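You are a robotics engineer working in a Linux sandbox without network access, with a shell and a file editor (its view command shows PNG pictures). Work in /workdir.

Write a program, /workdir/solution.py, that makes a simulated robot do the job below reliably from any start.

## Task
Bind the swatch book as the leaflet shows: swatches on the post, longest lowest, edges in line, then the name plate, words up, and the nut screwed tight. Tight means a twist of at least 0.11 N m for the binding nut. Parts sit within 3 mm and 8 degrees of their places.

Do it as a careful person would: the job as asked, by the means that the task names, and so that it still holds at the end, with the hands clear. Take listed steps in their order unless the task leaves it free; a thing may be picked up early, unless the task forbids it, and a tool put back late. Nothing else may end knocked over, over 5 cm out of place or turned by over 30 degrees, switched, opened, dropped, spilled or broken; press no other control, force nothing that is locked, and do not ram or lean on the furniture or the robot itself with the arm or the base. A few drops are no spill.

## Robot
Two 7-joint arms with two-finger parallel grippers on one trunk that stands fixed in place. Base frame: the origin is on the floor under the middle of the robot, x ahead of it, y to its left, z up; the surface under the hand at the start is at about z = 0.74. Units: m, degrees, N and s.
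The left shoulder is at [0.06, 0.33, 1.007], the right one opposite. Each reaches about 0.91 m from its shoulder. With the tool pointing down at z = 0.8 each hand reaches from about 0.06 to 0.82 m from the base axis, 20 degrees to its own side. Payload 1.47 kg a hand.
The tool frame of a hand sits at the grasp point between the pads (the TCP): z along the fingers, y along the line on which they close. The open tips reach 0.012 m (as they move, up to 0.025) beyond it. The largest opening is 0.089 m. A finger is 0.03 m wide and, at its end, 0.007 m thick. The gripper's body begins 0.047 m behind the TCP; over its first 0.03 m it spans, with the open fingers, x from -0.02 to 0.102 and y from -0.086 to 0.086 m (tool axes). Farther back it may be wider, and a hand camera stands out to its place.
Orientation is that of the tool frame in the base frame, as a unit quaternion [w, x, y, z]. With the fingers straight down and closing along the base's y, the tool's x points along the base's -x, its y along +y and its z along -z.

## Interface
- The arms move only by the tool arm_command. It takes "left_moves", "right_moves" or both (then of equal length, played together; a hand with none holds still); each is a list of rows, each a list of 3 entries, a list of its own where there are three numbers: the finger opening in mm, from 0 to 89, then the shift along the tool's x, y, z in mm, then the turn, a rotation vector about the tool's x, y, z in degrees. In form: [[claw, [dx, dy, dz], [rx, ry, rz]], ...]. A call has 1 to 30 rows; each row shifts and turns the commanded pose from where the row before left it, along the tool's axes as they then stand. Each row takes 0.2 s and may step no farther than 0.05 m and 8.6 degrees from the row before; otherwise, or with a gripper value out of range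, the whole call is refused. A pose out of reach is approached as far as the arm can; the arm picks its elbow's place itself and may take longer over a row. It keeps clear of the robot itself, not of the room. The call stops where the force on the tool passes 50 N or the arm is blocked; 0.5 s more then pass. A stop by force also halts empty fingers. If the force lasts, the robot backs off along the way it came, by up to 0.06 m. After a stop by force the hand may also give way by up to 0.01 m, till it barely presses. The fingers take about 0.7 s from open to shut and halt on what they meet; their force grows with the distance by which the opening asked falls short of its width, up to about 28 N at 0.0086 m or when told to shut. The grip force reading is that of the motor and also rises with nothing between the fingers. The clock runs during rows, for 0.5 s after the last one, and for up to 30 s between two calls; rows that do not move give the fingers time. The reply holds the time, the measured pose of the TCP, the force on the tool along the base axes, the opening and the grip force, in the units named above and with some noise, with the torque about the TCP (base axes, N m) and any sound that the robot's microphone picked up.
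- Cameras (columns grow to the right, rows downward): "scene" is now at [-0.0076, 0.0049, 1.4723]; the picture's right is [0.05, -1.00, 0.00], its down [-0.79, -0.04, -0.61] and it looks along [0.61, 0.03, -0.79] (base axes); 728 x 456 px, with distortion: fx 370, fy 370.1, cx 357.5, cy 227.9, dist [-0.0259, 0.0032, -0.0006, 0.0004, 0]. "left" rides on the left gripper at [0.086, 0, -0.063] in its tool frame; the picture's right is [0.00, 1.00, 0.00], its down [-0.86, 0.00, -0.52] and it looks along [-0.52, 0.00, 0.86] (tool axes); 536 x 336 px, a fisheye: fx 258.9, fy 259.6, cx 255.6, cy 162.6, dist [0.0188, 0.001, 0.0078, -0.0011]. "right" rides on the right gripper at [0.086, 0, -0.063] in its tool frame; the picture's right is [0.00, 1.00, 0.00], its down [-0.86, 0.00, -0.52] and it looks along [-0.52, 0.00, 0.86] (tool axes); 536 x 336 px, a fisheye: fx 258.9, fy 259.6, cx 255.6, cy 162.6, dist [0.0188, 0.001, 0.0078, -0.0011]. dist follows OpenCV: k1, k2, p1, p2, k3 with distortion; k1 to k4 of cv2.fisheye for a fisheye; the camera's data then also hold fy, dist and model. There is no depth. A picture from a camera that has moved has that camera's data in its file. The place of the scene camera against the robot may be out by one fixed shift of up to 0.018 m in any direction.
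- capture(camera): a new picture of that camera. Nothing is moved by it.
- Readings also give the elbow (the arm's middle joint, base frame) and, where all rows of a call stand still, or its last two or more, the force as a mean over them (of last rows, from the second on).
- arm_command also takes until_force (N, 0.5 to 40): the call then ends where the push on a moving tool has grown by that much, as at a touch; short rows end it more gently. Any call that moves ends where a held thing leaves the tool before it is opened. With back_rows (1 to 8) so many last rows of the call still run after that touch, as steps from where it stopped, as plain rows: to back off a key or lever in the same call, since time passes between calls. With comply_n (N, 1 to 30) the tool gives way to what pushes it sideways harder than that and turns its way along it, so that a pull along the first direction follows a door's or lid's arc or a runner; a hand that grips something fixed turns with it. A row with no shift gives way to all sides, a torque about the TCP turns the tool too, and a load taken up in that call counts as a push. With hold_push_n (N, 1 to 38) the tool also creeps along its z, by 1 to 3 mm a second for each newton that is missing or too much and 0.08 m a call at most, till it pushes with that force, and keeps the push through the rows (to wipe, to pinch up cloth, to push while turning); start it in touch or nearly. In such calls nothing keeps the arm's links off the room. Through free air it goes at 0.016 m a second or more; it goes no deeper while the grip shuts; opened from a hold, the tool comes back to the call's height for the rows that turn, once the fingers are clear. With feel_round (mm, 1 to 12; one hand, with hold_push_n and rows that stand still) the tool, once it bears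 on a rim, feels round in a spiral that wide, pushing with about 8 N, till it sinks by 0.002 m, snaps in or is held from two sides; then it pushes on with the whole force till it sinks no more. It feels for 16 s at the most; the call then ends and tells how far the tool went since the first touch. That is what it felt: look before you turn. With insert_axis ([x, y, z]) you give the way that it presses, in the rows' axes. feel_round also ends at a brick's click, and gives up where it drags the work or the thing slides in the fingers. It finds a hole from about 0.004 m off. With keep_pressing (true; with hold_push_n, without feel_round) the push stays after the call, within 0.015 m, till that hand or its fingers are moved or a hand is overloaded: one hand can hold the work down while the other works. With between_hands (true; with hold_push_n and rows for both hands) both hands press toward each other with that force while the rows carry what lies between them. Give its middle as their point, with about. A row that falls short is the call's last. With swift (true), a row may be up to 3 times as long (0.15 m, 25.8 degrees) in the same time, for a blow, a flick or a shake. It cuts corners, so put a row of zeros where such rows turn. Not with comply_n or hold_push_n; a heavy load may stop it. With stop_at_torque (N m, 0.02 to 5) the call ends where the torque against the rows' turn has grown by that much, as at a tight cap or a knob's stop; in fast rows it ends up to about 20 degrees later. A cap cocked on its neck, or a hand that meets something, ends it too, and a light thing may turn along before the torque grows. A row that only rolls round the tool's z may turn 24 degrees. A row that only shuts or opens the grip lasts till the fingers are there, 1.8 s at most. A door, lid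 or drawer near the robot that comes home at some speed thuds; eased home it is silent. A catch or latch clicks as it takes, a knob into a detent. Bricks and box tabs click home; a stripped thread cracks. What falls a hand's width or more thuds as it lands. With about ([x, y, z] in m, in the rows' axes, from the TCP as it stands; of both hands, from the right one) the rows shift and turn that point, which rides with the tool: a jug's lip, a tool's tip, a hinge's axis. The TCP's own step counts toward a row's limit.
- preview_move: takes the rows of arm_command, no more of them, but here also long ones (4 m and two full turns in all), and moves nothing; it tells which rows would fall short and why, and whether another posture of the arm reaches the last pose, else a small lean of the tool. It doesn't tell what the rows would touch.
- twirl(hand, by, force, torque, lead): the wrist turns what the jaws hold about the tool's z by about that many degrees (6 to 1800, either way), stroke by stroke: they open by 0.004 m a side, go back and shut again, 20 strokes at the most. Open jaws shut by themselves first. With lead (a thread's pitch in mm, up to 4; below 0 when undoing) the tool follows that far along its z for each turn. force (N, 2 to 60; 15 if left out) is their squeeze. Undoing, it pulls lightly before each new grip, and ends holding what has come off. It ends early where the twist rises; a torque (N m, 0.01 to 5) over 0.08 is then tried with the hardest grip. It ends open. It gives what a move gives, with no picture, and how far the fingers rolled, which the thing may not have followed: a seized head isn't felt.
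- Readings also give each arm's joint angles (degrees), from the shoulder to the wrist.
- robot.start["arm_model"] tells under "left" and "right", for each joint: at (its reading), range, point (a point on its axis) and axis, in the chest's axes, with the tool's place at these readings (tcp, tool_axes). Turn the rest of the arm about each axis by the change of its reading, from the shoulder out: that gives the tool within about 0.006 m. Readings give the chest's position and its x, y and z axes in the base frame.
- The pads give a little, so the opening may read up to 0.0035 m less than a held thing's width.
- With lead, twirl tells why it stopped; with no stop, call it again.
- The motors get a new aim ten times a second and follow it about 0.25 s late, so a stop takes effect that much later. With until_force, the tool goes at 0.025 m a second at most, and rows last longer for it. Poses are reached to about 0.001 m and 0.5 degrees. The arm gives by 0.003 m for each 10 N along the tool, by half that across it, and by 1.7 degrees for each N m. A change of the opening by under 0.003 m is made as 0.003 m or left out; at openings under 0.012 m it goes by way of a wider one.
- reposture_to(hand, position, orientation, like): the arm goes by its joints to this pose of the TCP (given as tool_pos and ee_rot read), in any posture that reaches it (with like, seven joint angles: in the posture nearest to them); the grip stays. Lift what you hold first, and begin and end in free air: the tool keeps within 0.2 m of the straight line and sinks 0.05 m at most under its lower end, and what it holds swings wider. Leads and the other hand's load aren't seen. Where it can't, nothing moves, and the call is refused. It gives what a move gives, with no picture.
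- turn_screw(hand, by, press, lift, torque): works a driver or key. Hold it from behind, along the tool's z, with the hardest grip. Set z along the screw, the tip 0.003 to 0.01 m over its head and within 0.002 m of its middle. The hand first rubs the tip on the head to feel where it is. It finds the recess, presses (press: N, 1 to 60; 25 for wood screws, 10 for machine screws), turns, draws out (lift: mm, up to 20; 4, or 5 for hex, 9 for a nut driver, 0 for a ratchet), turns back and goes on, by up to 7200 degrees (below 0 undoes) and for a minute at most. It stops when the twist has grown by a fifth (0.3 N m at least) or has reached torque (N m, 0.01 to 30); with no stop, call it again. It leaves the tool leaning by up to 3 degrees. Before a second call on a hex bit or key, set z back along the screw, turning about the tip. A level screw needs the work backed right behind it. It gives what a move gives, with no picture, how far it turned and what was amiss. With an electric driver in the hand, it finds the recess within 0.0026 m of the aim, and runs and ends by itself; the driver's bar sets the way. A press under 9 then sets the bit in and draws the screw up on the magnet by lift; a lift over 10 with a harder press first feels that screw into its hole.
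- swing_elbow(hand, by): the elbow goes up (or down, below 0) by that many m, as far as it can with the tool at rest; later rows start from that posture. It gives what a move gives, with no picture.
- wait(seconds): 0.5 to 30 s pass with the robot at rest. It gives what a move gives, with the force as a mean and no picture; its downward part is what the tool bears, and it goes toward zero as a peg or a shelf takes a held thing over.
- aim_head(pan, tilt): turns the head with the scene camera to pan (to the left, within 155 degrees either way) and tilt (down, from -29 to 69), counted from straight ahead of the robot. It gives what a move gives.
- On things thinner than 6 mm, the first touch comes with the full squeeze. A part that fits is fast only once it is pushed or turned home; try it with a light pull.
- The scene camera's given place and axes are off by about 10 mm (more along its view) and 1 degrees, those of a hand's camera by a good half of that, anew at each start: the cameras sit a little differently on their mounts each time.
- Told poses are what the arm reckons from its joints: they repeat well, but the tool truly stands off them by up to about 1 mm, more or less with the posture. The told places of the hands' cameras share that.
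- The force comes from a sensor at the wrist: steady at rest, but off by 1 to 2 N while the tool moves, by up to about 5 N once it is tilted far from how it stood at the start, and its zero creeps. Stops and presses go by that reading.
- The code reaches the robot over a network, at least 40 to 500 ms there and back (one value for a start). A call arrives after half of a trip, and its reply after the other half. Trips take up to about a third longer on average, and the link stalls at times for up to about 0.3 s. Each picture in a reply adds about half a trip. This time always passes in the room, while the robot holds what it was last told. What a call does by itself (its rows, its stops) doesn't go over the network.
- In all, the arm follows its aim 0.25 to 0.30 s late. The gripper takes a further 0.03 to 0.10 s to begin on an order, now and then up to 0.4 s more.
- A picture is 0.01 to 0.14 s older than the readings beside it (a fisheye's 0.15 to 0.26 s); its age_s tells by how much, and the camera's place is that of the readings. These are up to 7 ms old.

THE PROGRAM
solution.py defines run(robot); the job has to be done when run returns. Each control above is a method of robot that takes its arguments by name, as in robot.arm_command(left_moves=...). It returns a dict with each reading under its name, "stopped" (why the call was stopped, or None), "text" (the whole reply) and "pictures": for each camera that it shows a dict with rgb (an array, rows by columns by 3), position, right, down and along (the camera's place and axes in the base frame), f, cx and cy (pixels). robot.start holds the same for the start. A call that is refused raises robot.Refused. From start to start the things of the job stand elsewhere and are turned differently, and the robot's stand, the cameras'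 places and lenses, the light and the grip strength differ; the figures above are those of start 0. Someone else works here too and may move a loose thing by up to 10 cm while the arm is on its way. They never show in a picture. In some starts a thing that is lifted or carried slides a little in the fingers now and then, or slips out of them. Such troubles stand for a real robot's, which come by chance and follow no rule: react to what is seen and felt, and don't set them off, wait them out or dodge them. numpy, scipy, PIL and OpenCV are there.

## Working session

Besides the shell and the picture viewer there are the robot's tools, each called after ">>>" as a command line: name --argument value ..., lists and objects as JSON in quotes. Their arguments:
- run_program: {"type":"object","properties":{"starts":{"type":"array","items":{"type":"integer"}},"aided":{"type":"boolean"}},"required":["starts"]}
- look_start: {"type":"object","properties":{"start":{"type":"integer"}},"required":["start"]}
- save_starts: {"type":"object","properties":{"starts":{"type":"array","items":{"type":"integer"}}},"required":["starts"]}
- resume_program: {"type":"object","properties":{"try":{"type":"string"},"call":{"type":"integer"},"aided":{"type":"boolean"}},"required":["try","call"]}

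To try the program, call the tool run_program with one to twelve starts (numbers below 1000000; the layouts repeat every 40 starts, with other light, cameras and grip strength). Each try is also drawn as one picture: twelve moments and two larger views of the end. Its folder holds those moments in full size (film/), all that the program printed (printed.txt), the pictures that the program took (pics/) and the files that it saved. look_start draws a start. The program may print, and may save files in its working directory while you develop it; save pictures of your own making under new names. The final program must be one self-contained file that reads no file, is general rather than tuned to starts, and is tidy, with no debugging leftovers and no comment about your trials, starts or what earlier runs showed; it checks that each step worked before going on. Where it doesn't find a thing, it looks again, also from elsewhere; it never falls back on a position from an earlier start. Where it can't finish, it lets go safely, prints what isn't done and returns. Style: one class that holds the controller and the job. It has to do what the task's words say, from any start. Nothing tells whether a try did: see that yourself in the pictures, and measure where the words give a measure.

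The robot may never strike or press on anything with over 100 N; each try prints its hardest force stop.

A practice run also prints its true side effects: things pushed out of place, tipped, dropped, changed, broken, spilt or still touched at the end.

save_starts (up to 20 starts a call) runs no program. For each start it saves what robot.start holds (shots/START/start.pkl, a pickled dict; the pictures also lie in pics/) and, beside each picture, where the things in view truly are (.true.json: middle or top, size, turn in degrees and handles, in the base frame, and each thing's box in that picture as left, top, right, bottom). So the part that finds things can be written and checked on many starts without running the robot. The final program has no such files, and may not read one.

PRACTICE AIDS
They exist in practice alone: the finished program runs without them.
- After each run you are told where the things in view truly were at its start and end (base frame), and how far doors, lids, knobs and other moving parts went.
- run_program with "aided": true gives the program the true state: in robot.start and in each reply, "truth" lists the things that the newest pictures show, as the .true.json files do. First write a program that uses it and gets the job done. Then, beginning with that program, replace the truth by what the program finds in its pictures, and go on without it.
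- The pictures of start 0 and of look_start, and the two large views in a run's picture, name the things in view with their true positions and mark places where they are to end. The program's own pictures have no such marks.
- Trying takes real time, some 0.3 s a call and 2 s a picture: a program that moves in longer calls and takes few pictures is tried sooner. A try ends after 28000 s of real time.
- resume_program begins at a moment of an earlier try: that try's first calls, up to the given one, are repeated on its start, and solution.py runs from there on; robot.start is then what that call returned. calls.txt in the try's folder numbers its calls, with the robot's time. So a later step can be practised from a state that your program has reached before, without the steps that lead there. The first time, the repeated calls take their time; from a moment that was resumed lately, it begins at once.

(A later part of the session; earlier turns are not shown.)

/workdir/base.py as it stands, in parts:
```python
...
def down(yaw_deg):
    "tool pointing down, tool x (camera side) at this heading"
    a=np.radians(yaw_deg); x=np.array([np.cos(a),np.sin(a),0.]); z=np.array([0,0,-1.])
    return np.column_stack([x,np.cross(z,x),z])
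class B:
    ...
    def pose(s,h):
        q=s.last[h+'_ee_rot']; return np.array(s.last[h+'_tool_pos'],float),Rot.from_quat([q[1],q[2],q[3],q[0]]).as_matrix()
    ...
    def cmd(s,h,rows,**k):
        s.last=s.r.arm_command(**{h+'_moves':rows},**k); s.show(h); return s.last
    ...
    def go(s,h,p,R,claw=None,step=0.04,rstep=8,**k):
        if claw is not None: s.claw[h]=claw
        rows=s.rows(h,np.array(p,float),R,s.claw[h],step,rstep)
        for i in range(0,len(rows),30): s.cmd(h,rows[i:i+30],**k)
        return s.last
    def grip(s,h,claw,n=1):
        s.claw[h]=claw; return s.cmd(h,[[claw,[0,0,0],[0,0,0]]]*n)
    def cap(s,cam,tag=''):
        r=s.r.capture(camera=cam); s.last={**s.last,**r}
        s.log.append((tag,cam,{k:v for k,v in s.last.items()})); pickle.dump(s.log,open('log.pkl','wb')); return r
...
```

```bash
cd /workdir; ls runs/004_start0 runs/004_start0/pics; cut -c1-330 runs/004_start0/printed.txt | head -60; grep -B1 -A1 TOUCH runs/004_start0/printed.txt | grep -v TOUCH | cut -c1-150; head -20 runs/004_start0/calls.txt
```

```text
runs/004_start0:
calls.txt
film
film.png
log.pkl
pics
printed.txt
solution.py

runs/004_start0/pics:
000_left.json
000_left.png
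000_right.json
000_right.png
000_scene.json
000_scene.png
002_right.json
002_right.png
009_right.json
009_right.png
016_right.json
016_right.png
023_right.json
023_right.png
031_right.json
031_right.png
039_right.json
039_right.png
046_right.json
046_right.png
054_right.json
054_right.png
058_right.json
058_right.png
061_right.json
061_right.png
064_right.json
064_right.png
066_right.json
066_right.png
068_right.json
068_right.png
071_right.json
071_right.png
072_scene.json
072_scene.png
<class 'list'> [{'name': 'back board', 'centre': [0.586, 0.029, 0.762], 'size': [0.179, 0.058, 0.044], 'yaw': 91.0, 'tilt': 0, 'foot_top_z': [0.74, 0.784]}, {'name': 'leather swatch', 'centre': [0.592, -0.173, 0.758], 'size': [0.154, 0.05, 0.003], 'yaw': -94.0, 'tilt': 0, 'foot_top_z': [0.757, 0.76]}, {'name': 'leather swatch', 
t=1.8 right p=[0.4207, -0.0302, 0.9002] q=[0.0, 0.001, 1.0, -0.002] F=[0.2, 0.0, 0.2] T=[-0.01, 0.02, 0.0] w=0.0888 gf=0.1 j=[93.0, 7.5, -54.5, 123.1, 7.6, 52.8, -145.8] stop=None pics=[]
time: 1.8
left_tool_pos: [0.4926, 0.2071, 0.9958]
left_ee_rot: [0.002, 0.001, 1.0, 0.002]
left_contact_force: [0.1, -0.3, 0.3]
left_torque: [0.03, 0.01, 0.0]
left_gripper_width: 0.0888
left_gripper_force: 0.1
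left_joint angles: [104.1, -30.4, -74.9, 116.0, -30.6, 75.0, -139.9]
left_elbow: [0.1419, 0.4499, 1.267]
right_tool_pos: [0.4207, -0.0302, 0.9002]
right_ee_rot: [0.0, 0.001, 1.0, -0.002]
right_contact_force: [0.2, 0.0, 0.2]
right_torque: [-0.01, 0.02, 0.0]
right_gripper_width: 0.0888
right_gripper_force: 0.1
right_joint angles: [93.0, 7.5, -54.5, 123.1, 7.6, 52.8, -145.8]
right_elbow: [0.099, -0.2589, 1.2927]
right joints allow a turn about the tool's z of: [360.0, -30.0]
chest position: [0.0001, -0.0001, 1.007]
chest axes: [[1.0, 0.0, 0.0], [0.0, 1.0, 0.0001], [0.0, -0.0001, 1.0]]
head pan, tilt: [3.0, 52.6]
dict_keys(['stopped', 'text', 'time', 'left_tool_pos', 'left_ee_rot', 'left_contact_force', 'left_torque', 'left_gripper_width', 'left_gripper_force', 'left_joint angles', 'left_elbow', 'right_tool_pos', 'right_ee_rot', 'right_contact_force', 'right_torque', 'right_gripper_width', 'right_gripper_force', 'right_joint angles', 'ri
taken
dict_keys(['stopped', 'text', 'taken', 'truth', 'pictures'])
t=4.0 right p=[0.4203, -0.03, 0.9001] q=[0.0, 0.0, 1.0, 0.0] F=[-0.1, -0.3, 0.2] T=[0.04, 0.0, 0.0] w=0.0888 gf=0.1 j=[93.0, 7.3, -54.5, 123.4, 7.5, 52.6, -145.8] stop=None pics=[]
t=6.5 right p=[0.3997, -0.0497, 0.7805] q=[0.0, 0.0, 1.0, 0.0] F=[-0.1, -0.1, 0.1] T=[0.02, -0.01, 0.0] w=0.0888 gf=0.1 j=[87.6, 20.3, -46.9, 134.0, 26.5, 34.7, -159.7] stop=None pics=[]
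t=10.7 right p=[0.3992, -0.0486, 0.7522] q=[0.0, 0.0, 1.0, 0.0] F=[0.0, -0.1, 0.1] T=[-0.01, -0.02, 0.0] w=0.0888 gf=0.3 j=[83.0, 24.6, -41.1, 133.5, 31.8, 31.4, -163.3] stop=stopped in row 16 (right hand): the force on the tool changed by as much as was asked; the commanded pose now lies on the row's line, as far along as the t
TOUCH 89 ['time: 10.7', 'left_tool_pos: [0.4926, 0.2073, 0.9957]']
t=12.1 right p=[0.3995, -0.0496, 0.7524] q=[0.0, 0.0, 1.0, 0.0] F=[-0.2, 0.1, -0.1] T=[-0.01, -0.02, -0.01] w=0.0888 gf=0.1 j=[83.0, 24.5, -41.2, 133.6, 31.7, 31.4, -163.4] stop=None pics=[]
t=13.9 right p=[0.3999, -0.0505, 0.7894] q=[0.001, -0.001, 1.0, 0.0] F=[0.0, 0.0, 0.4] T=[-0.01, 0.0, -0.01] w=0.0888 gf=0.1 j=[87.2, 18.2, -46.8, 134.2, 23.2, 35.3, -157.5] stop=None pics=[]
t=15.7 right p=[0.4003, -0.0503, 0.7895] q=[0.0, 0.0, 1.0, 0.0] F=[0.0, -0.2, 0.1] T=[0.04, 0.0, 0.0] w=0.0701 gf=0.0 j=[87.1, 18.3, -46.8, 134.1, 23.2, 35.4, -157.5] stop=None pics=[]
t=16.8 right p=[0.3998, -0.0499, 0.7798] q=[0.0, 0.0, 1.0, 0.0] F=[0.0, -0.1, 0.1] T=[0.02, 0.01, 0.0] w=0.0701 gf=0.1 j=[85.7, 19.8, -45.0, 134.1, 25.1, 34.3, -158.8] stop=None pics=[]
t=20.4 right p=[0.4003, -0.05, 0.7589] q=[0.0, 0.0, 1.0, 0.0] F=[0.0, -0.4, 0.5] T=[0.05, -0.03, 0.0] w=0.0701 gf=0.0 j=[82.4, 23.1, -41.0, 133.8, 29.3, 31.8, -161.7] stop=stopped in row 13 (right hand): the force on the tool changed by as much as was asked; the commanded pose now lies on the row's line, as far along as the tool
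TOUCH 70 ['time: 20.4', 'left_tool_pos: [0.4926, 0.2073, 0.9957]']
t=21.8 right p=[0.4003, -0.0499, 0.7589] q=[0.0, 0.0, 1.0, 0.0] F=[-0.2, -0.4, 0.3] T=[0.04, -0.03, 0.0] w=0.0701 gf=0.1 j=[82.4, 23.1, -41.0, 133.8, 29.3, 31.8, -161.8] stop=None pics=[]
t=23.6 right p=[0.3997, -0.0499, 0.789] q=[0.0, -0.001, 1.0, 0.001] F=[0.2, -0.2, 0.0] T=[0.03, 0.03, 0.0] w=0.0701 gf=0.1 j=[85.8, 17.8, -45.4, 134.2, 22.3, 35.1, -156.8] stop=None pics=[]
t=25.3 right p=[0.3998, -0.0499, 0.789] q=[0.0, 0.0, 1.0, 0.0] F=[0.1, -0.3, -0.1] T=[0.04, 0.01, -0.01] w=0.06 gf=0.0 j=[85.8, 17.8, -45.4, 134.2, 22.3, 35.1, -156.8] stop=None pics=[]
t=26.5 right p=[0.4003, -0.0495, 0.7809] q=[0.0, 0.0, 1.0, 0.0] F=[0.3, -0.2, 0.1] T=[0.02, 0.05, 0.0] w=0.06 gf=0.0 j=[84.5, 19.3, -43.9, 134.1, 24.0, 34.1, -158.0] stop=None pics=[]
t=29.8 right p=[0.3996, -0.0489, 0.7612] q=[0.0, 0.0, 1.0, 0.0] F=[0.3, 0.2, 0.3] T=[-0.01, 0.04, 0.0] w=0.06 gf=0.1 j=[81.6, 22.3, -40.2, 133.9, 27.7, 31.8, -160.5] stop=stopped in row 12 (right hand): the force on the tool changed by as much as was asked; the commanded pose now lies on the row's line, as far along as the tool 
TOUCH 60 ['time: 29.8', 'left_tool_pos: [0.4926, 0.2073, 0.9957]']
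t=31.2 right p=[0.3997, -0.0491, 0.7612] q=[0.0, 0.0, 1.0, 0.0] F=[0.1, -0.2, 0.1] T=[0.02, 0.01, 0.0] w=0.06 gf=0.0 j=[81.6, 22.3, -40.2, 133.9, 27.7, 31.7, -160.5] stop=None pics=[]
t=33.0 right p=[0.4001, -0.051, 0.7897] q=[0.0, 0.0, 1.0, 0.0] F=[-0.2, -0.1, 0.0] T=[0.0, -0.02, -0.01] w=0.06 gf=0.1 j=[84.5, 17.2, -44.2, 134.4, 21.2, 34.9, -156.1] stop=None pics=[]
t=34.7 right p=[0.4004, -0.0508, 0.7896] q=[0.0, 0.0, 1.0, 0.0] F=[0.1, 0.0, -0.3] T=[-0.01, 0.02, -0.01] w=0.0499 gf=0.1 j=[84.4, 17.3, -44.2, 134.3, 21.2, 35.0, -156.1] stop=None pics=[]
t=35.9 right p=[0.3995, -0.0499, 0.7801] q=[0.0, 0.0, 1.0, 0.0] F=[0.2, -0.2, 0.3] T=[0.03, 0.03, 0.0] w=0.0499 gf=0.1 j=[83.2, 18.9, -42.5, 134.2, 23.1, 33.8, -157.3] stop=None pics=[]
t=39.0 right p=[0.3999, -0.0496, 0.7629] q=[0.0, 0.0, 1.0, 0.0] F=[0.1, 0.0, 0.6] T=[0.01, 0.02, -0.01] w=0.0499 gf=0.1 j=[80.6, 21.6, -39.4, 134.0, 26.4, 31.7, -159.6] stop=stopped in row 11 (right hand): the force on the tool changed by as much as was asked; the commanded pose now lies on the row's line, as far along as the to
TOUCH 50 ['time: 39.0', 'left_tool_pos: [0.4926, 0.2073, 0.9957]']
t=40.4 right p=[0.3998, -0.0496, 0.7629] q=[0.0, 0.0, 1.0, 0.0] F=[0.3, -0.3, 0.2] T=[0.03, 0.03, -0.01] w=0.0499 gf=0.0 j=[80.6, 21.6, -39.4, 134.0, 26.4, 31.7, -159.6] stop=None pics=[]
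t=42.3 right p=[0.3995, -0.0503, 0.7896] q=[0.0, -0.001, 1.0, 0.0] F=[0.4, 0.2, 0.0] T=[-0.03, 0.06, 0.0] w=0.0499 gf=0.1 j=[83.2, 16.9, -42.9, 134.4, 20.4, 34.8, -155.4] stop=None pics=[]
t=44.0 right p=[0.4, -0.0502, 0.7895] q=[0.0, 0.0, 1.0, 0.0] F=[0.2, 0.2, 0.0] T=[-0.04, 0.04, 0.0] w=0.03 gf=0.0 j=[83.2, 17.0, -42.9, 134.3, 20.4, 34.8, -155.5] stop=None pics=[]
t=45.2 right p=[0.4001, -0.0504, 0.7805] q=[0.0, 0.0, 1.0, 0.0] F=[0.2, -0.1, 0.3] T=[0.01, 0.02, 0.0] w=0.03 gf=0.2 j=[81.9, 18.5, -41.4, 134.3, 22.2, 33.6, -156.7] stop=None pics=[]
t=48.1 right p=[0.4, -0.049, 0.7651] q=[0.0, 0.0, 1.0, 0.0] F=[0.1, -0.3, 0.3] T=[0.04, 0.01, 0.0] w=0.03 gf=0.2 j=[79.8, 20.9, -38.6, 134.1, 25.1, 31.8, -158.7] stop=stopped in row 10 (right hand): the force on the tool changed by as much as was asked; the commanded pose now lies on the row's line, as far along as the tool got 
TOUCH 30 ['time: 48.1', 'left_tool_pos: [0.4926, 0.2073, 0.9957]']
t=49.5 right p=[0.3999, -0.0501, 0.765] q=[0.0, 0.0, 1.0, 0.0] F=[0.0, -0.1, -0.3] T=[0.0, 0.01, 0.0] w=0.03 gf=0.0 j=[79.7, 20.8, -38.7, 134.2, 25.1, 31.7, -158.7] stop=None pics=[]
t=51.2 right p=[0.3991, -0.0502, 0.7896] q=[0.0, 0.0, 1.0, 0.0] F=[0.4, -0.1, -0.4] T=[0.01, 0.06, -0.01] w=0.03 gf=0.1 j=[82.1, 16.6, -41.8, 134.4, 19.5, 34.6, -154.8] stop=None pics=[]
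t=53.0 right p=[0.3995, -0.0497, 0.7899] q=[0.0, 0.0, 1.0, 0.0] F=[-0.1, -0.4, -0.3] T=[0.06, -0.01, 0.0] w=0.0228 gf=0.0 j=[82.1, 16.6, -41.7, 134.3, 19.6, 34.7, -154.8] stop=None pics=[]
t=54.2 right p=[0.4012, -0.0505, 0.7804] q=[0.0, 0.0, 1.0, 0.0] F=[0.0, -0.2, 0.0] T=[0.03, 0.01, 0.0] w=0.0228 gf=0.1 j=[80.6, 18.3, -40.2, 134.2, 21.5, 33.5, -156.3] stop=None pics=[]
t=57.0 right p=[0.4001, -0.05, 0.7652] q=[0.0, 0.0, 1.0, 0.0] F=[0.1, -0.2, 0.1] T=[0.04, 0.01, 0.0] w=0.0228 gf=0.1 j=[78.6, 20.5, -37.6, 134.2, 24.2, 31.6, -158.1] stop=stopped in row 10 (right hand): the force on the tool changed by as much as was asked; the commanded pose now lies on the row's line, as far along as the tool 
TOUCH 23 ['time: 57.0', 'left_tool_pos: [0.4926, 0.2073, 0.9957]']
t=10.7 right p=[0.3992, -0.0486, 0.7522] q=[0.0, 0.0, 1.0, 0.0] F=[0.0, -0.1, 0.1] T=[-0.01, -0.02, 0.0] w=0.0888 gf=0.3 j=[83.0, 24.6, -41.1, 133.5, 
t=12.1 right p=[0.3995, -0.0496, 0.7524] q=[0.0, 0.0, 1.0, 0.0] F=[-0.2, 0.1, -0.1] T=[-0.01, -0.02, -0.01] w=0.0888 gf=0.1 j=[83.0, 24.5, -41.2, 133.
--
t=20.4 right p=[0.4003, -0.05, 0.7589] q=[0.0, 0.0, 1.0, 0.0] F=[0.0, -0.4, 0.5] T=[0.05, -0.03, 0.0] w=0.0701 gf=0.0 j=[82.4, 23.1, -41.0, 133.8, 29.
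t=21.8 right p=[0.4003, -0.0499, 0.7589] q=[0.0, 0.0, 1.0, 0.0] F=[-0.2, -0.4, 0.3] T=[0.04, -0.03, 0.0] w=0.0701 gf=0.1 j=[82.4, 23.1, -41.0, 133.8, 
--
t=29.8 right p=[0.3996, -0.0489, 0.7612] q=[0.0, 0.0, 1.0, 0.0] F=[0.3, 0.2, 0.3] T=[-0.01, 0.04, 0.0] w=0.06 gf=0.1 j=[81.6, 22.3, -40.2, 133.9, 27.7
t=31.2 right p=[0.3997, -0.0491, 0.7612] q=[0.0, 0.0, 1.0, 0.0] F=[0.1, -0.2, 0.1] T=[0.02, 0.01, 0.0] w=0.06 gf=0.0 j=[81.6, 22.3, -40.2, 133.9, 27.7
--
t=39.0 right p=[0.3999, -0.0496, 0.7629] q=[0.0, 0.0, 1.0, 0.0] F=[0.1, 0.0, 0.6] T=[0.01, 0.02, -0.01] w=0.0499 gf=0.1 j=[80.6, 21.6, -39.4, 134.0, 2
t=40.4 right p=[0.3998, -0.0496, 0.7629] q=[0.0, 0.0, 1.0, 0.0] F=[0.3, -0.3, 0.2] T=[0.03, 0.03, -0.01] w=0.0499 gf=0.0 j=[80.6, 21.6, -39.4, 134.0, 
--
t=48.1 right p=[0.4, -0.049, 0.7651] q=[0.0, 0.0, 1.0, 0.0] F=[0.1, -0.3, 0.3] T=[0.04, 0.01, 0.0] w=0.03 gf=0.2 j=[79.8, 20.9, -38.6, 134.1, 25.1, 31
t=49.5 right p=[0.3999, -0.0501, 0.765] q=[0.0, 0.0, 1.0, 0.0] F=[0.0, -0.1, -0.3] T=[0.0, 0.01, 0.0] w=0.03 gf=0.0 j=[79.7, 20.8, -38.7, 134.2, 25.1,
--
t=57.0 right p=[0.4001, -0.05, 0.7652] q=[0.0, 0.0, 1.0, 0.0] F=[0.1, -0.2, 0.1] T=[0.04, 0.01, 0.0] w=0.0228 gf=0.1 j=[78.6, 20.5, -37.6, 134.2, 24.2
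t=58.5 right p=[0.4, -0.05, 0.7652] q=[0.0, 0.0, 1.0, 0.0] F=[0.2, -0.3, 0.3] T=[0.03, 0.03, 0.0] w=0.0228 gf=0.0 j=[78.6, 20.5, -37.6, 134.2, 24.2, 3
--
t=66.9 right p=[0.3994, -0.0497, 0.7644] q=[0.0, 0.0, 1.0, 0.0] F=[-0.3, -0.2, 0.4] T=[0.04, 0.0, 0.01] w=0.0 gf=23.1 j=[77.5, 20.3, -36.4, 134.3, 23.
t=68.3 right p=[0.3995, -0.0498, 0.7644] q=[0.0, 0.0, 1.0, 0.0] F=[-0.1, -0.3, 0.2] T=[0.04, 0.01, 0.0] w=0.0 gf=22.6 j=[77.5, 20.3, -36.4, 134.3, 23.
1 1.8 s arm_command
2 2.2 s capture
3 4.0 s arm_command
4 6.5 s arm_command
5 10.7 s arm_command
6 12.1 s wait
7 12.5 s capture
8 13.9 s arm_command
9 15.7 s arm_command
10 16.8 s arm_command
11 20.4 s arm_command
12 21.8 s wait
13 22.2 s capture
14 23.6 s arm_command
15 25.3 s arm_command
16 26.5 s arm_command
17 29.8 s arm_command
18 31.2 s wait
19 31.6 s capture
20 33.0 s arm_command
```

View /workdir/runs/004_start0/film.png

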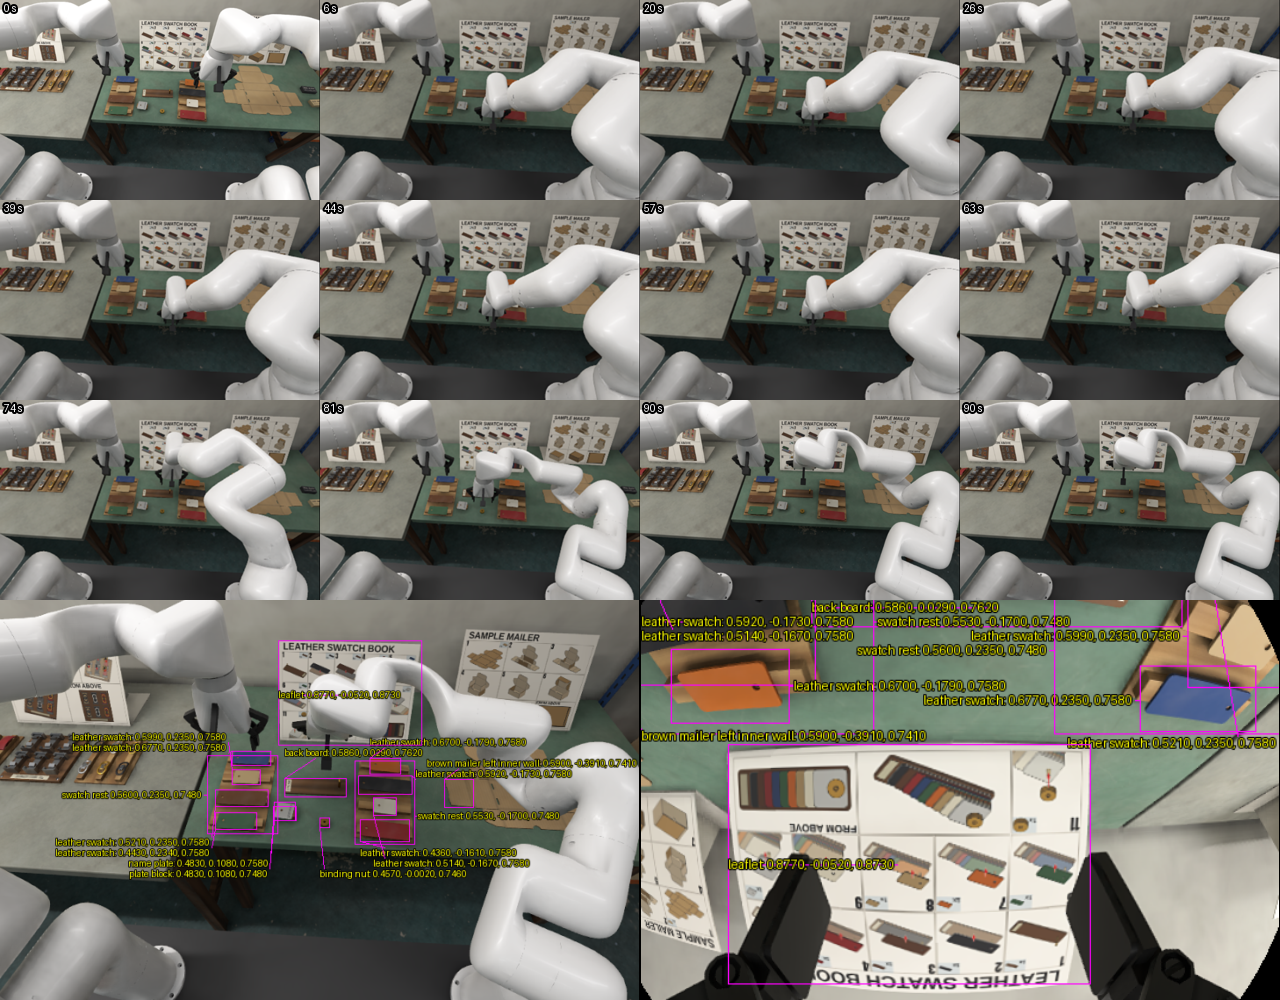

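```bash
cd /workdir; cat > mont.py <<'E'
import sys,cv2,numpy as np
def mont(files,out,cols=2,scale=1.5):
    ims=[cv2.imread(f) if isinstance(f,str) else f for f in files]
    ims=[cv2.resize(i,None,fx=scale,fy=scale,interpolation=cv2.INTER_CUBIC) for i in ims]
    h=max(i.shape[0] for i in ims);w=max(i.shape[1] for i in ims)
    rows=(len(ims)+cols-1)//cols
    M=np.zeros((rows*h,cols*w,3),np.uint8)
    for k,i in enumerate(ims):
        M[k//cols*h:k//cols*h+i.shape[0],k%cols*w:k%cols*w+i.shape[1]]=i
    cv2.imwrite(out,M)
if __name__=='__main__':
    mont(sys.argv[4:],sys.argv[1],int(sys.argv[2]),float(sys.argv[3]))
E
P=runs/004_start0/pics; python3 mont.py v/a.png 2 1.5 $P/031_right.png $P/058_right.png $P/061_right.png $P/064_right.png $P/066_right.png $P/054_right.png
python3 -c "
import cv2
im=cv2.imread('$P/071_right.png')[110:320,60:400][::-1,::-1]
cv2.imwrite('v/b.png',cv2.resize(im,None,fx=3.5,fy=3.5,interpolation=cv2.INTER_CUBIC))"
```

```text
(no output)
```

View /workdir/v/a.png

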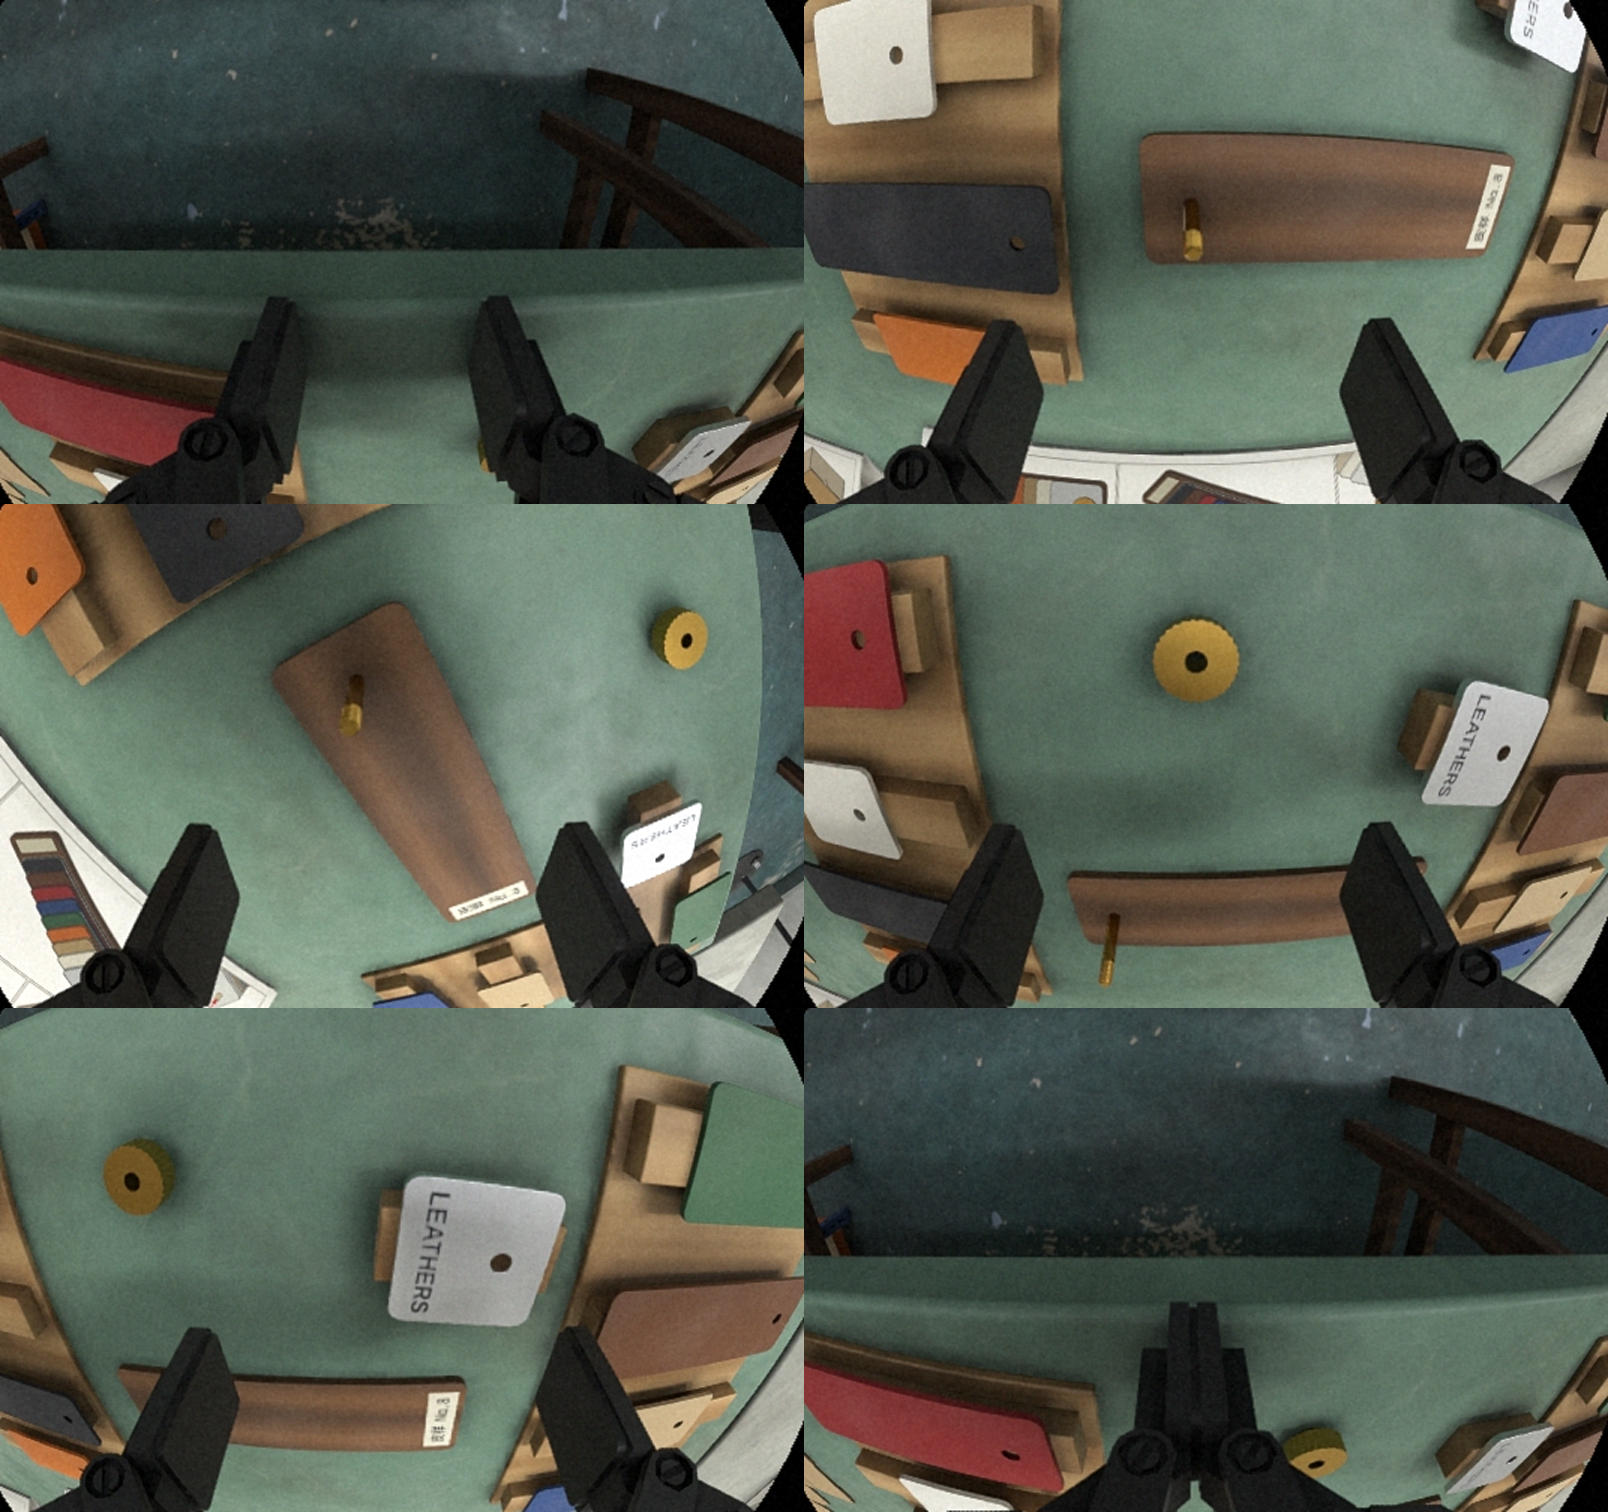

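View /workdir/v/b.png

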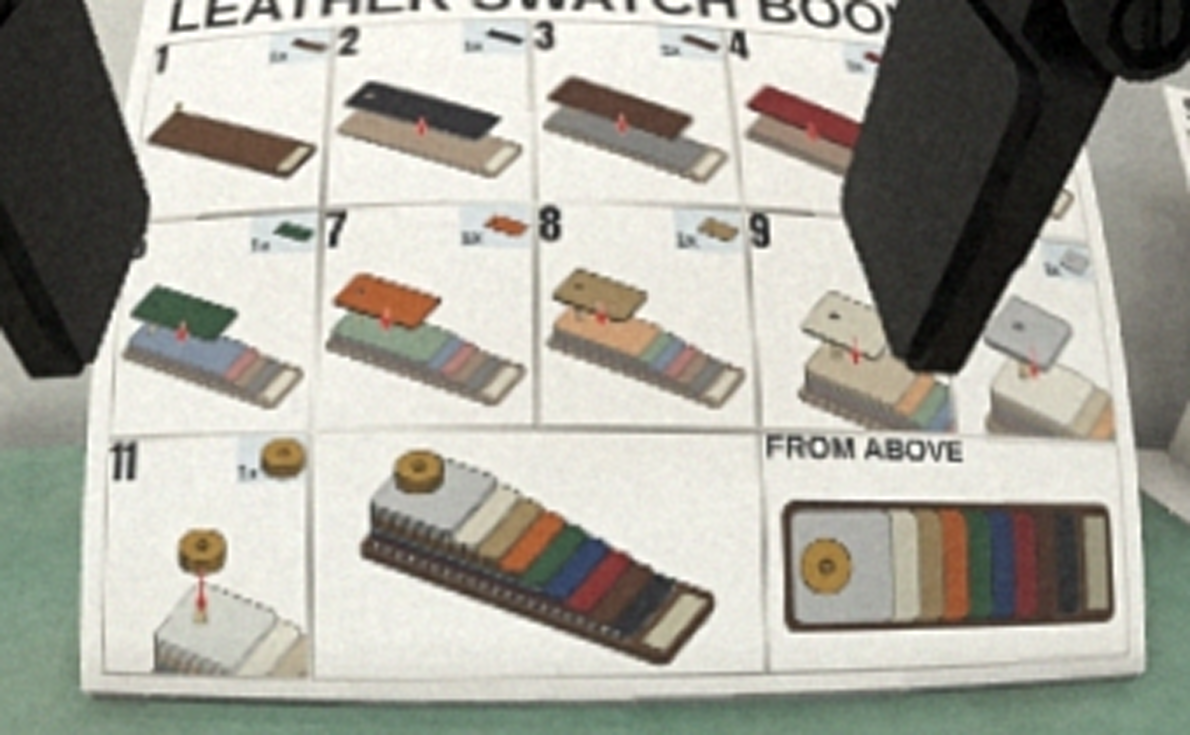

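```bash
cd /workdir; cat > p2.py <<'E'
def run(robot):
    b=B(robot)
    h='right'
    def sh(tag):
        p,R=b.pose(h); print(tag,np.round(p*1000,1),np.round(np.degrees(Rot.from_matrix(R@down(91).T).as_rotvec()),2),b.last[h+'_contact_force'],b.last[h+'_gripper_width'],b.last[h+'_gripper_force'],b.last['time'],b.last['stopped'])
    b.show=lambda h:None
    b.go(h,[0.586,0.02,0.85],down(91),claw=76); sh('arr')
    for i in range(3): b.grip(h,76,1); sh('zero')
    for d in ([.3,0,0],[.3,0,0],[.3,0,0],[.3,0,0],[-.5,0,0],[-.5,0,0],[0,.5,0],[0,.5,0],[0,-1,0],[0,0,.5],[0,0,.5],[0,0,-1],[5,0,0],[-5,0,0],[0,5,0],[0,-5,0],[0,0,20],[0,0,-20],[0,0,0]):
        b.cmd(h,[[76,d,[0,0,0]]]); sh(str(d))
    b.cap(h,'board')
    b.go(h,[0.586,0.02,0.775],down(91)); sh('low')
    b.go(h,[0.586,0.02,0.750],down(91),step=0.002,until_force=3); sh('touch')
    b.go(h,[0.586,0.02,0.7628],down(91)); sh('up')
    b.grip(h,50,2); sh('grip'); b.cap(h,'boardgrip')
    b.go(h,[0.586,0.02,0.80],down(91)); sh('lift'); b.last=robot.wait(seconds=1); sh('w'); b.cap(h,'boardlift')
    print([t for t in b.last['truth'] if 'board' in t['name']])
    b.go(h,[0.66,0.02,0.80],down(50)); sh('carry')
    b.go(h,[0.66,0.02,0.770],down(50)); 
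    b.go(h,[0.66,0.02,0.750],down(50),step=0.002,until_force=3); sh('set')
    b.grip(h,70,2); sh('open')
    b.go(h,[0.66,0.02,0.85],down(50)); b.cap(h,'after')
    print([t for t in b.last['truth'] if 'board' in t['name']])
    # black swatch
    u=np.array([np.cos(np.radians(86)),np.sin(np.radians(86)),0]); c=np.array([0.592,-0.173,0])+0.02*u
    b.go(h,c+[0,0,0.84],down(86),claw=62); b.cap(h,'sw')
    b.go(h,c+[0,0,0.80],down(86),claw=62); b.cap(h,'sw')
    b.go(h,c+[0,0,0.778],down(86),claw=62); b.cap(h,'sw')
    b.grip(h,45,2); sh('grip'); b.cap(h,'swgrip')
    b.go(h,c+[0,0,0.84],down(86));b.last=robot.wait(seconds=1); sh('w'); b.cap(h,'swlift')
    print([t for t in b.last['truth'] if t.get('size',[0])[0]==0.154])
    u=np.array([np.cos(np.radians(50)),np.sin(np.radians(50)),0]); 
    post=np.array([0.66,0.02,0])-(0.069-0.009)*u
    b.go(h,post+[0,0,0.84]-0.07*u,down(50)); b.cap(h,'over')
    b.go(h,post+[0,0,0.815]-0.07*u,down(50)); b.cap(h,'over')
    b.go(h,post+[0,0,0.815]-0.041*u,down(50)); b.cap(h,'over')
    b.go(h,post+[0,0,0.810]-0.041*u,down(50)); b.cap(h,'over')
    b.go(h,c+[0,0,0.84],down(86));b.go(h,c+[0,0,0.779],down(86)); b.grip(h,62,2); b.go(h,c+[0,0,0.86],down(86));b.cap('scene')
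E
cat base.py p2.py > solution.py
```

```text
(no output)
```

>>> run_program --starts '[0]' --aided true

```text
start 0: the program ran to its end; ended at 83 s after 62 calls; force stops 0; side effects: none; picture: runs/005_start0/film.png
truly, at the start (base frame, m): back board middle [0.586, 0.029, 0.762], turned 91.0 degrees; leather swatch middle [0.592, -0.173, 0.758], turned -94.0 degrees; leather swatch middle [0.521, 0.235, 0.758], turned -90.0 degrees; leather swatch middle [0.436, -0.161, 0.758], turned -94.0 degrees; leather swatch middle [0.677, 0.235, 0.758], turned -90.0 degrees; leather swatch middle [0.443, 0.234, 0.758], turned -90.0 degrees; leather swatch middle [0.67, -0.179, 0.758], turned -94.0 degrees; leather swatch middle [0.599, 0.235, 0.758], turned -90.0 degrees; leather swatch middle [0.514, -0.167, 0.758], turned -94.0 degrees; name plate middle [0.483, 0.108, 0.758], turned -96.0 degrees; binding nut middle [0.457, -0.002, 0.746], turned 173.0 degrees; swatch rest middle [0.56, 0.235, 0.748], turned -90.0 degrees; plate block middle [0.483, 0.108, 0.748], turned -96.0 degrees; swatch rest middle [0.553, -0.17, 0.748], turned -94.0 degrees; brown mailer left inner wall middle [0.59, -0.391, 0.741], turned to 0.0 degrees (shut 90.0, open 0.0); brown mailer left wall top middle [0.59, -0.425, 0.741], turned to 0.0 degrees (shut 90.0, open 0.0)
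truly, at the end (base frame, m): back board middle [0.667, 0.027, 0.762], turned 50.0 degrees; leather swatch middle [0.592, -0.172, 0.758], turned -94.0 degrees; leather swatch middle [0.521, 0.235, 0.758], turned -90.0 degrees; leather swatch middle [0.436, -0.161, 0.758], turned -94.0 degrees; leather swatch middle [0.677, 0.235, 0.758], turned -90.0 degrees; leather swatch middle [0.443, 0.234, 0.758], turned -90.0 degrees; leather swatch middle [0.67, -0.179, 0.758], turned -94.0 degrees; leather swatch middle [0.599, 0.235, 0.758], turned -90.0 degrees; leather swatch middle [0.514, -0.167, 0.758], turned -94.0 degrees; name plate middle [0.483, 0.108, 0.758], turned -96.0 degrees; binding nut middle [0.457, -0.002, 0.746], turned 173.0 degrees; swatch rest middle [0.553, -0.17, 0.748], turned -94.0 degrees; swatch rest middle [0.56, 0.235, 0.748], turned -90.0 degrees; brown mailer left inner wall middle [0.59, -0.391, 0.741], turned to 0.0 degrees (shut 90.0, open 0.0); plate block middle [0.483, 0.108, 0.748], turned -96.0 degrees; leaflet middle [0.877, -0.052, 0.873], turned -90.0 degrees
truly, parts that move: brown mailer left inner wall turns from 90 (shut) to 0 (open) degrees: 0 at the start, 0 to 0 on the way, 0 at the end; brown mailer left wall top turns from 90 (shut) to 0 (open) degrees: 0 at the start, 0 to 0 on the way, 0 at the end
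 0.1 19.8 None
[0, 0, 0.5] [585.8  20.5 849.8] [ 0.08 -0.24  0.13] [0.1, 0.0, -0.3] 0.0761 0.1 20.9 None
[0, 0, -1] [585.8  20.4 849.7] [ 0.   -0.32  0.13] [0.1, -0.2, -0.3] 0.0761 0.0 22.1 None
[5, 0, 0] [585.6  25.5 850.1] [ 0.   -0.32  0.13] [0.0, -0.3, 0.1] 0.0761 0.0 23.2 None
[-5, 0, 0] [586.   20.5 850.3] [ 0.08 -0.24  0.13] [-0.1, -0.2, -0.1] 0.0761 0.0 24.4 None
[0, 5, 0] [591.1  21.2 850. ] [ 0.   -0.32  0.13] [0.0, 0.0, -0.2] 0.0761 0.1 25.5 None
[0, -5, 0] [586.   20.1 850.1] [ 0.08 -0.24  0.13] [0.0, -0.2, 0.1] 0.0761 0.0 26.7 None
[0, 0, 20] [586.3  19.6 830.5] [ 0.   -0.32  0.13] [0.2, -0.2, -0.1] 0.0761 0.1 27.8 None
[0, 0, -20] [585.7  20.7 849.6] [ 0.   -0.16  0.13] [0.1, -0.3, -0.1] 0.0761 0.1 29.0 None
[0, 0, 0] [586.   20.8 849.8] [ 0.   -0.32  0.13] [0.1, 0.0, 0.0] 0.0761 0.1 30.1 None
low [585.9  19.4 775.5] [-0.16  0.16 -0.19] [0.2, -0.2, -0.1] 0.0761 0.1 32.2 None
touch [586.   20.3 757.1] [-0.    0.16 -0.03] [-0.5, -0.5, 1.2] 0.0761 0.1 35.6 stopped in row 12 (right hand): the force on the tool changed by as much as was asked; the commanded pose now lies on the row's line, as far along as the tool got
up [585.3  19.6 762.1] [-0.    0.16 -0.03] [-0.1, -0.2, 0.3] 0.0761 0.2 36.8 None
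grip [585.   20.1 762.5] [-0.    0.16 -0.03] [-0.3, -0.2, 0.2] 0.0581 22.5 39.0 None
lift [587.2  20.2 800.4] [-0.    0.16 -0.03] [0.2, 0.2, -0.5] 0.0581 21.2 41.0 None
w [586.9  20.2 800.1] [-0.    0.16 -0.03] [0.1, -0.2, -0.5] 0.0581 22.2 42.9 None
[{'name': 'back board', 'centre': [0.587, 0.029, 0.799], 'size': [0.179, 0.058, 0.044], 'yaw': 91.0, 'tilt': 0, 'foot_top_z': [0.778, 0.821]}]
carry [659.2  19.3 799.4] [  0.17  -0.16 -40.84] [0.2, 0.0, -0.9] 0.0581 22.0 45.6 None
set [660.6  20.2 762.7] [  0.08  -0.08 -41.1 ] [0.0, -0.5, 0.6] 0.0581 22.2 50.0 stopped in row 7 (right hand): the force on the tool changed by as much as was asked; the commanded pose now lies on the row's line, as far along as the tool got
open [659.8  20.5 762.2] [  0.08  -0.08 -41.1 ] [0.1, 0.3, 0.0] 0.0701 0.0 52.3 None
[{'name': 'back board', 'centre': [0.667, 0.027, 0.762], 'size': [0.179, 0.058, 0.044], 'yaw': 50.0, 'tilt': 0, 'foot_top_z': [0.74, 0.784]}]
grip [ 592.9 -153.5  778.4] [-0.16 -0.   -5.37] [-0.1, -0.3, -0.2] 0.0497 11.3 62.6 None
w [ 593.5 -152.9  840. ] [-0.16 -0.   -4.89] [0.1, -0.2, -0.3] 0.0497 11.3 66.5 None
[{'name': 'leather swatch', 'centre': [0.592, -0.172, 0.82], 'size': [0.154, 0.05, 0.003], 'yaw': -94.0, 'tilt': 0, 'foot_top_z': [0.818, 0.822]}]
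```

```bash
cd /workdir; head -16 runs/005_start0/printed.txt | cut -c1-70; ls runs/005_start0/pics | grep png | tr '\n' ' '; P=runs/005_start0/pics; python3 mont.py v/a.png 2 1.5 $(ls $P/*_right.png | tail -6)
```

```text
arr [586.7  19.2 851.3] [ 0.16 -0.32  0.13] [-0.1, 0.2, -0.2] 0.0761 0
zero [585.5  20.5 850.2] [ 0.   -0.32  0.13] [-0.3, -0.1, -0.1] 0.0761
zero [585.6  20.4 850.3] [ 0.   -0.32  0.13] [-0.1, -0.3, 0.1] 0.0761 
zero [585.6  20.4 850.2] [ 0.   -0.32  0.13] [-0.2, 0.2, -0.3] 0.0761 
[0.3, 0, 0] [585.6  20.4 850.3] [ 0.   -0.32  0.13] [-0.1, 0.1, -0.1] 
[0.3, 0, 0] [585.6  20.4 850.2] [ 0.   -0.32  0.13] [-0.3, -0.2, -0.2]
[0.3, 0, 0] [585.5  21.4 850.1] [ 0.   -0.16  0.13] [-0.1, -0.2, 0.1] 
[0.3, 0, 0] [585.6  21.4 850.2] [ 0.   -0.32  0.13] [-0.1, -0.4, 0.1] 
[-0.5, 0, 0] [585.6  21.3 850.2] [ 0.   -0.32  0.13] [-0.1, -0.4, 0.1]
[-0.5, 0, 0] [585.8  20.4 850.2] [ 0.08 -0.24  0.13] [0.0, -0.1, 0.1] 
[0, 0.5, 0] [586.7  20.3 850.2] [ 0.   -0.16  0.13] [-0.1, 0.0, 0.1] 0
[0, 0.5, 0] [586.7  20.4 850.3] [ 0.   -0.32  0.13] [-0.2, 0.0, -0.1] 
[0, -1, 0] [585.4  20.5 850.2] [ 0.08 -0.24  0.13] [0.1, -0.1, 0.0] 0.
[0, 0, 0.5] [585.6  20.4 849.7] [ 0.08 -0.24  0.13] [0.2, -0.1, -0.5] 
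[0, 0, 0.5] [585.8  20.5 849.8] [ 0.08 -0.24  0.13] [0.1, 0.0, -0.3] 0
[0, 0, -1] [585.8  20.4 849.7] [ 0.   -0.32  0.13] [0.1, -0.2, -0.3] 0
000_left.png 000_right.png 000_scene.png 029_right.png 035_right.png 039_right.png 047_right.png 049_right.png 051_right.png 054_right.png 056_right.png 060_right.png 062_right.png 065_right.png 067_right.png 069_right.png 075_scene.png 
```

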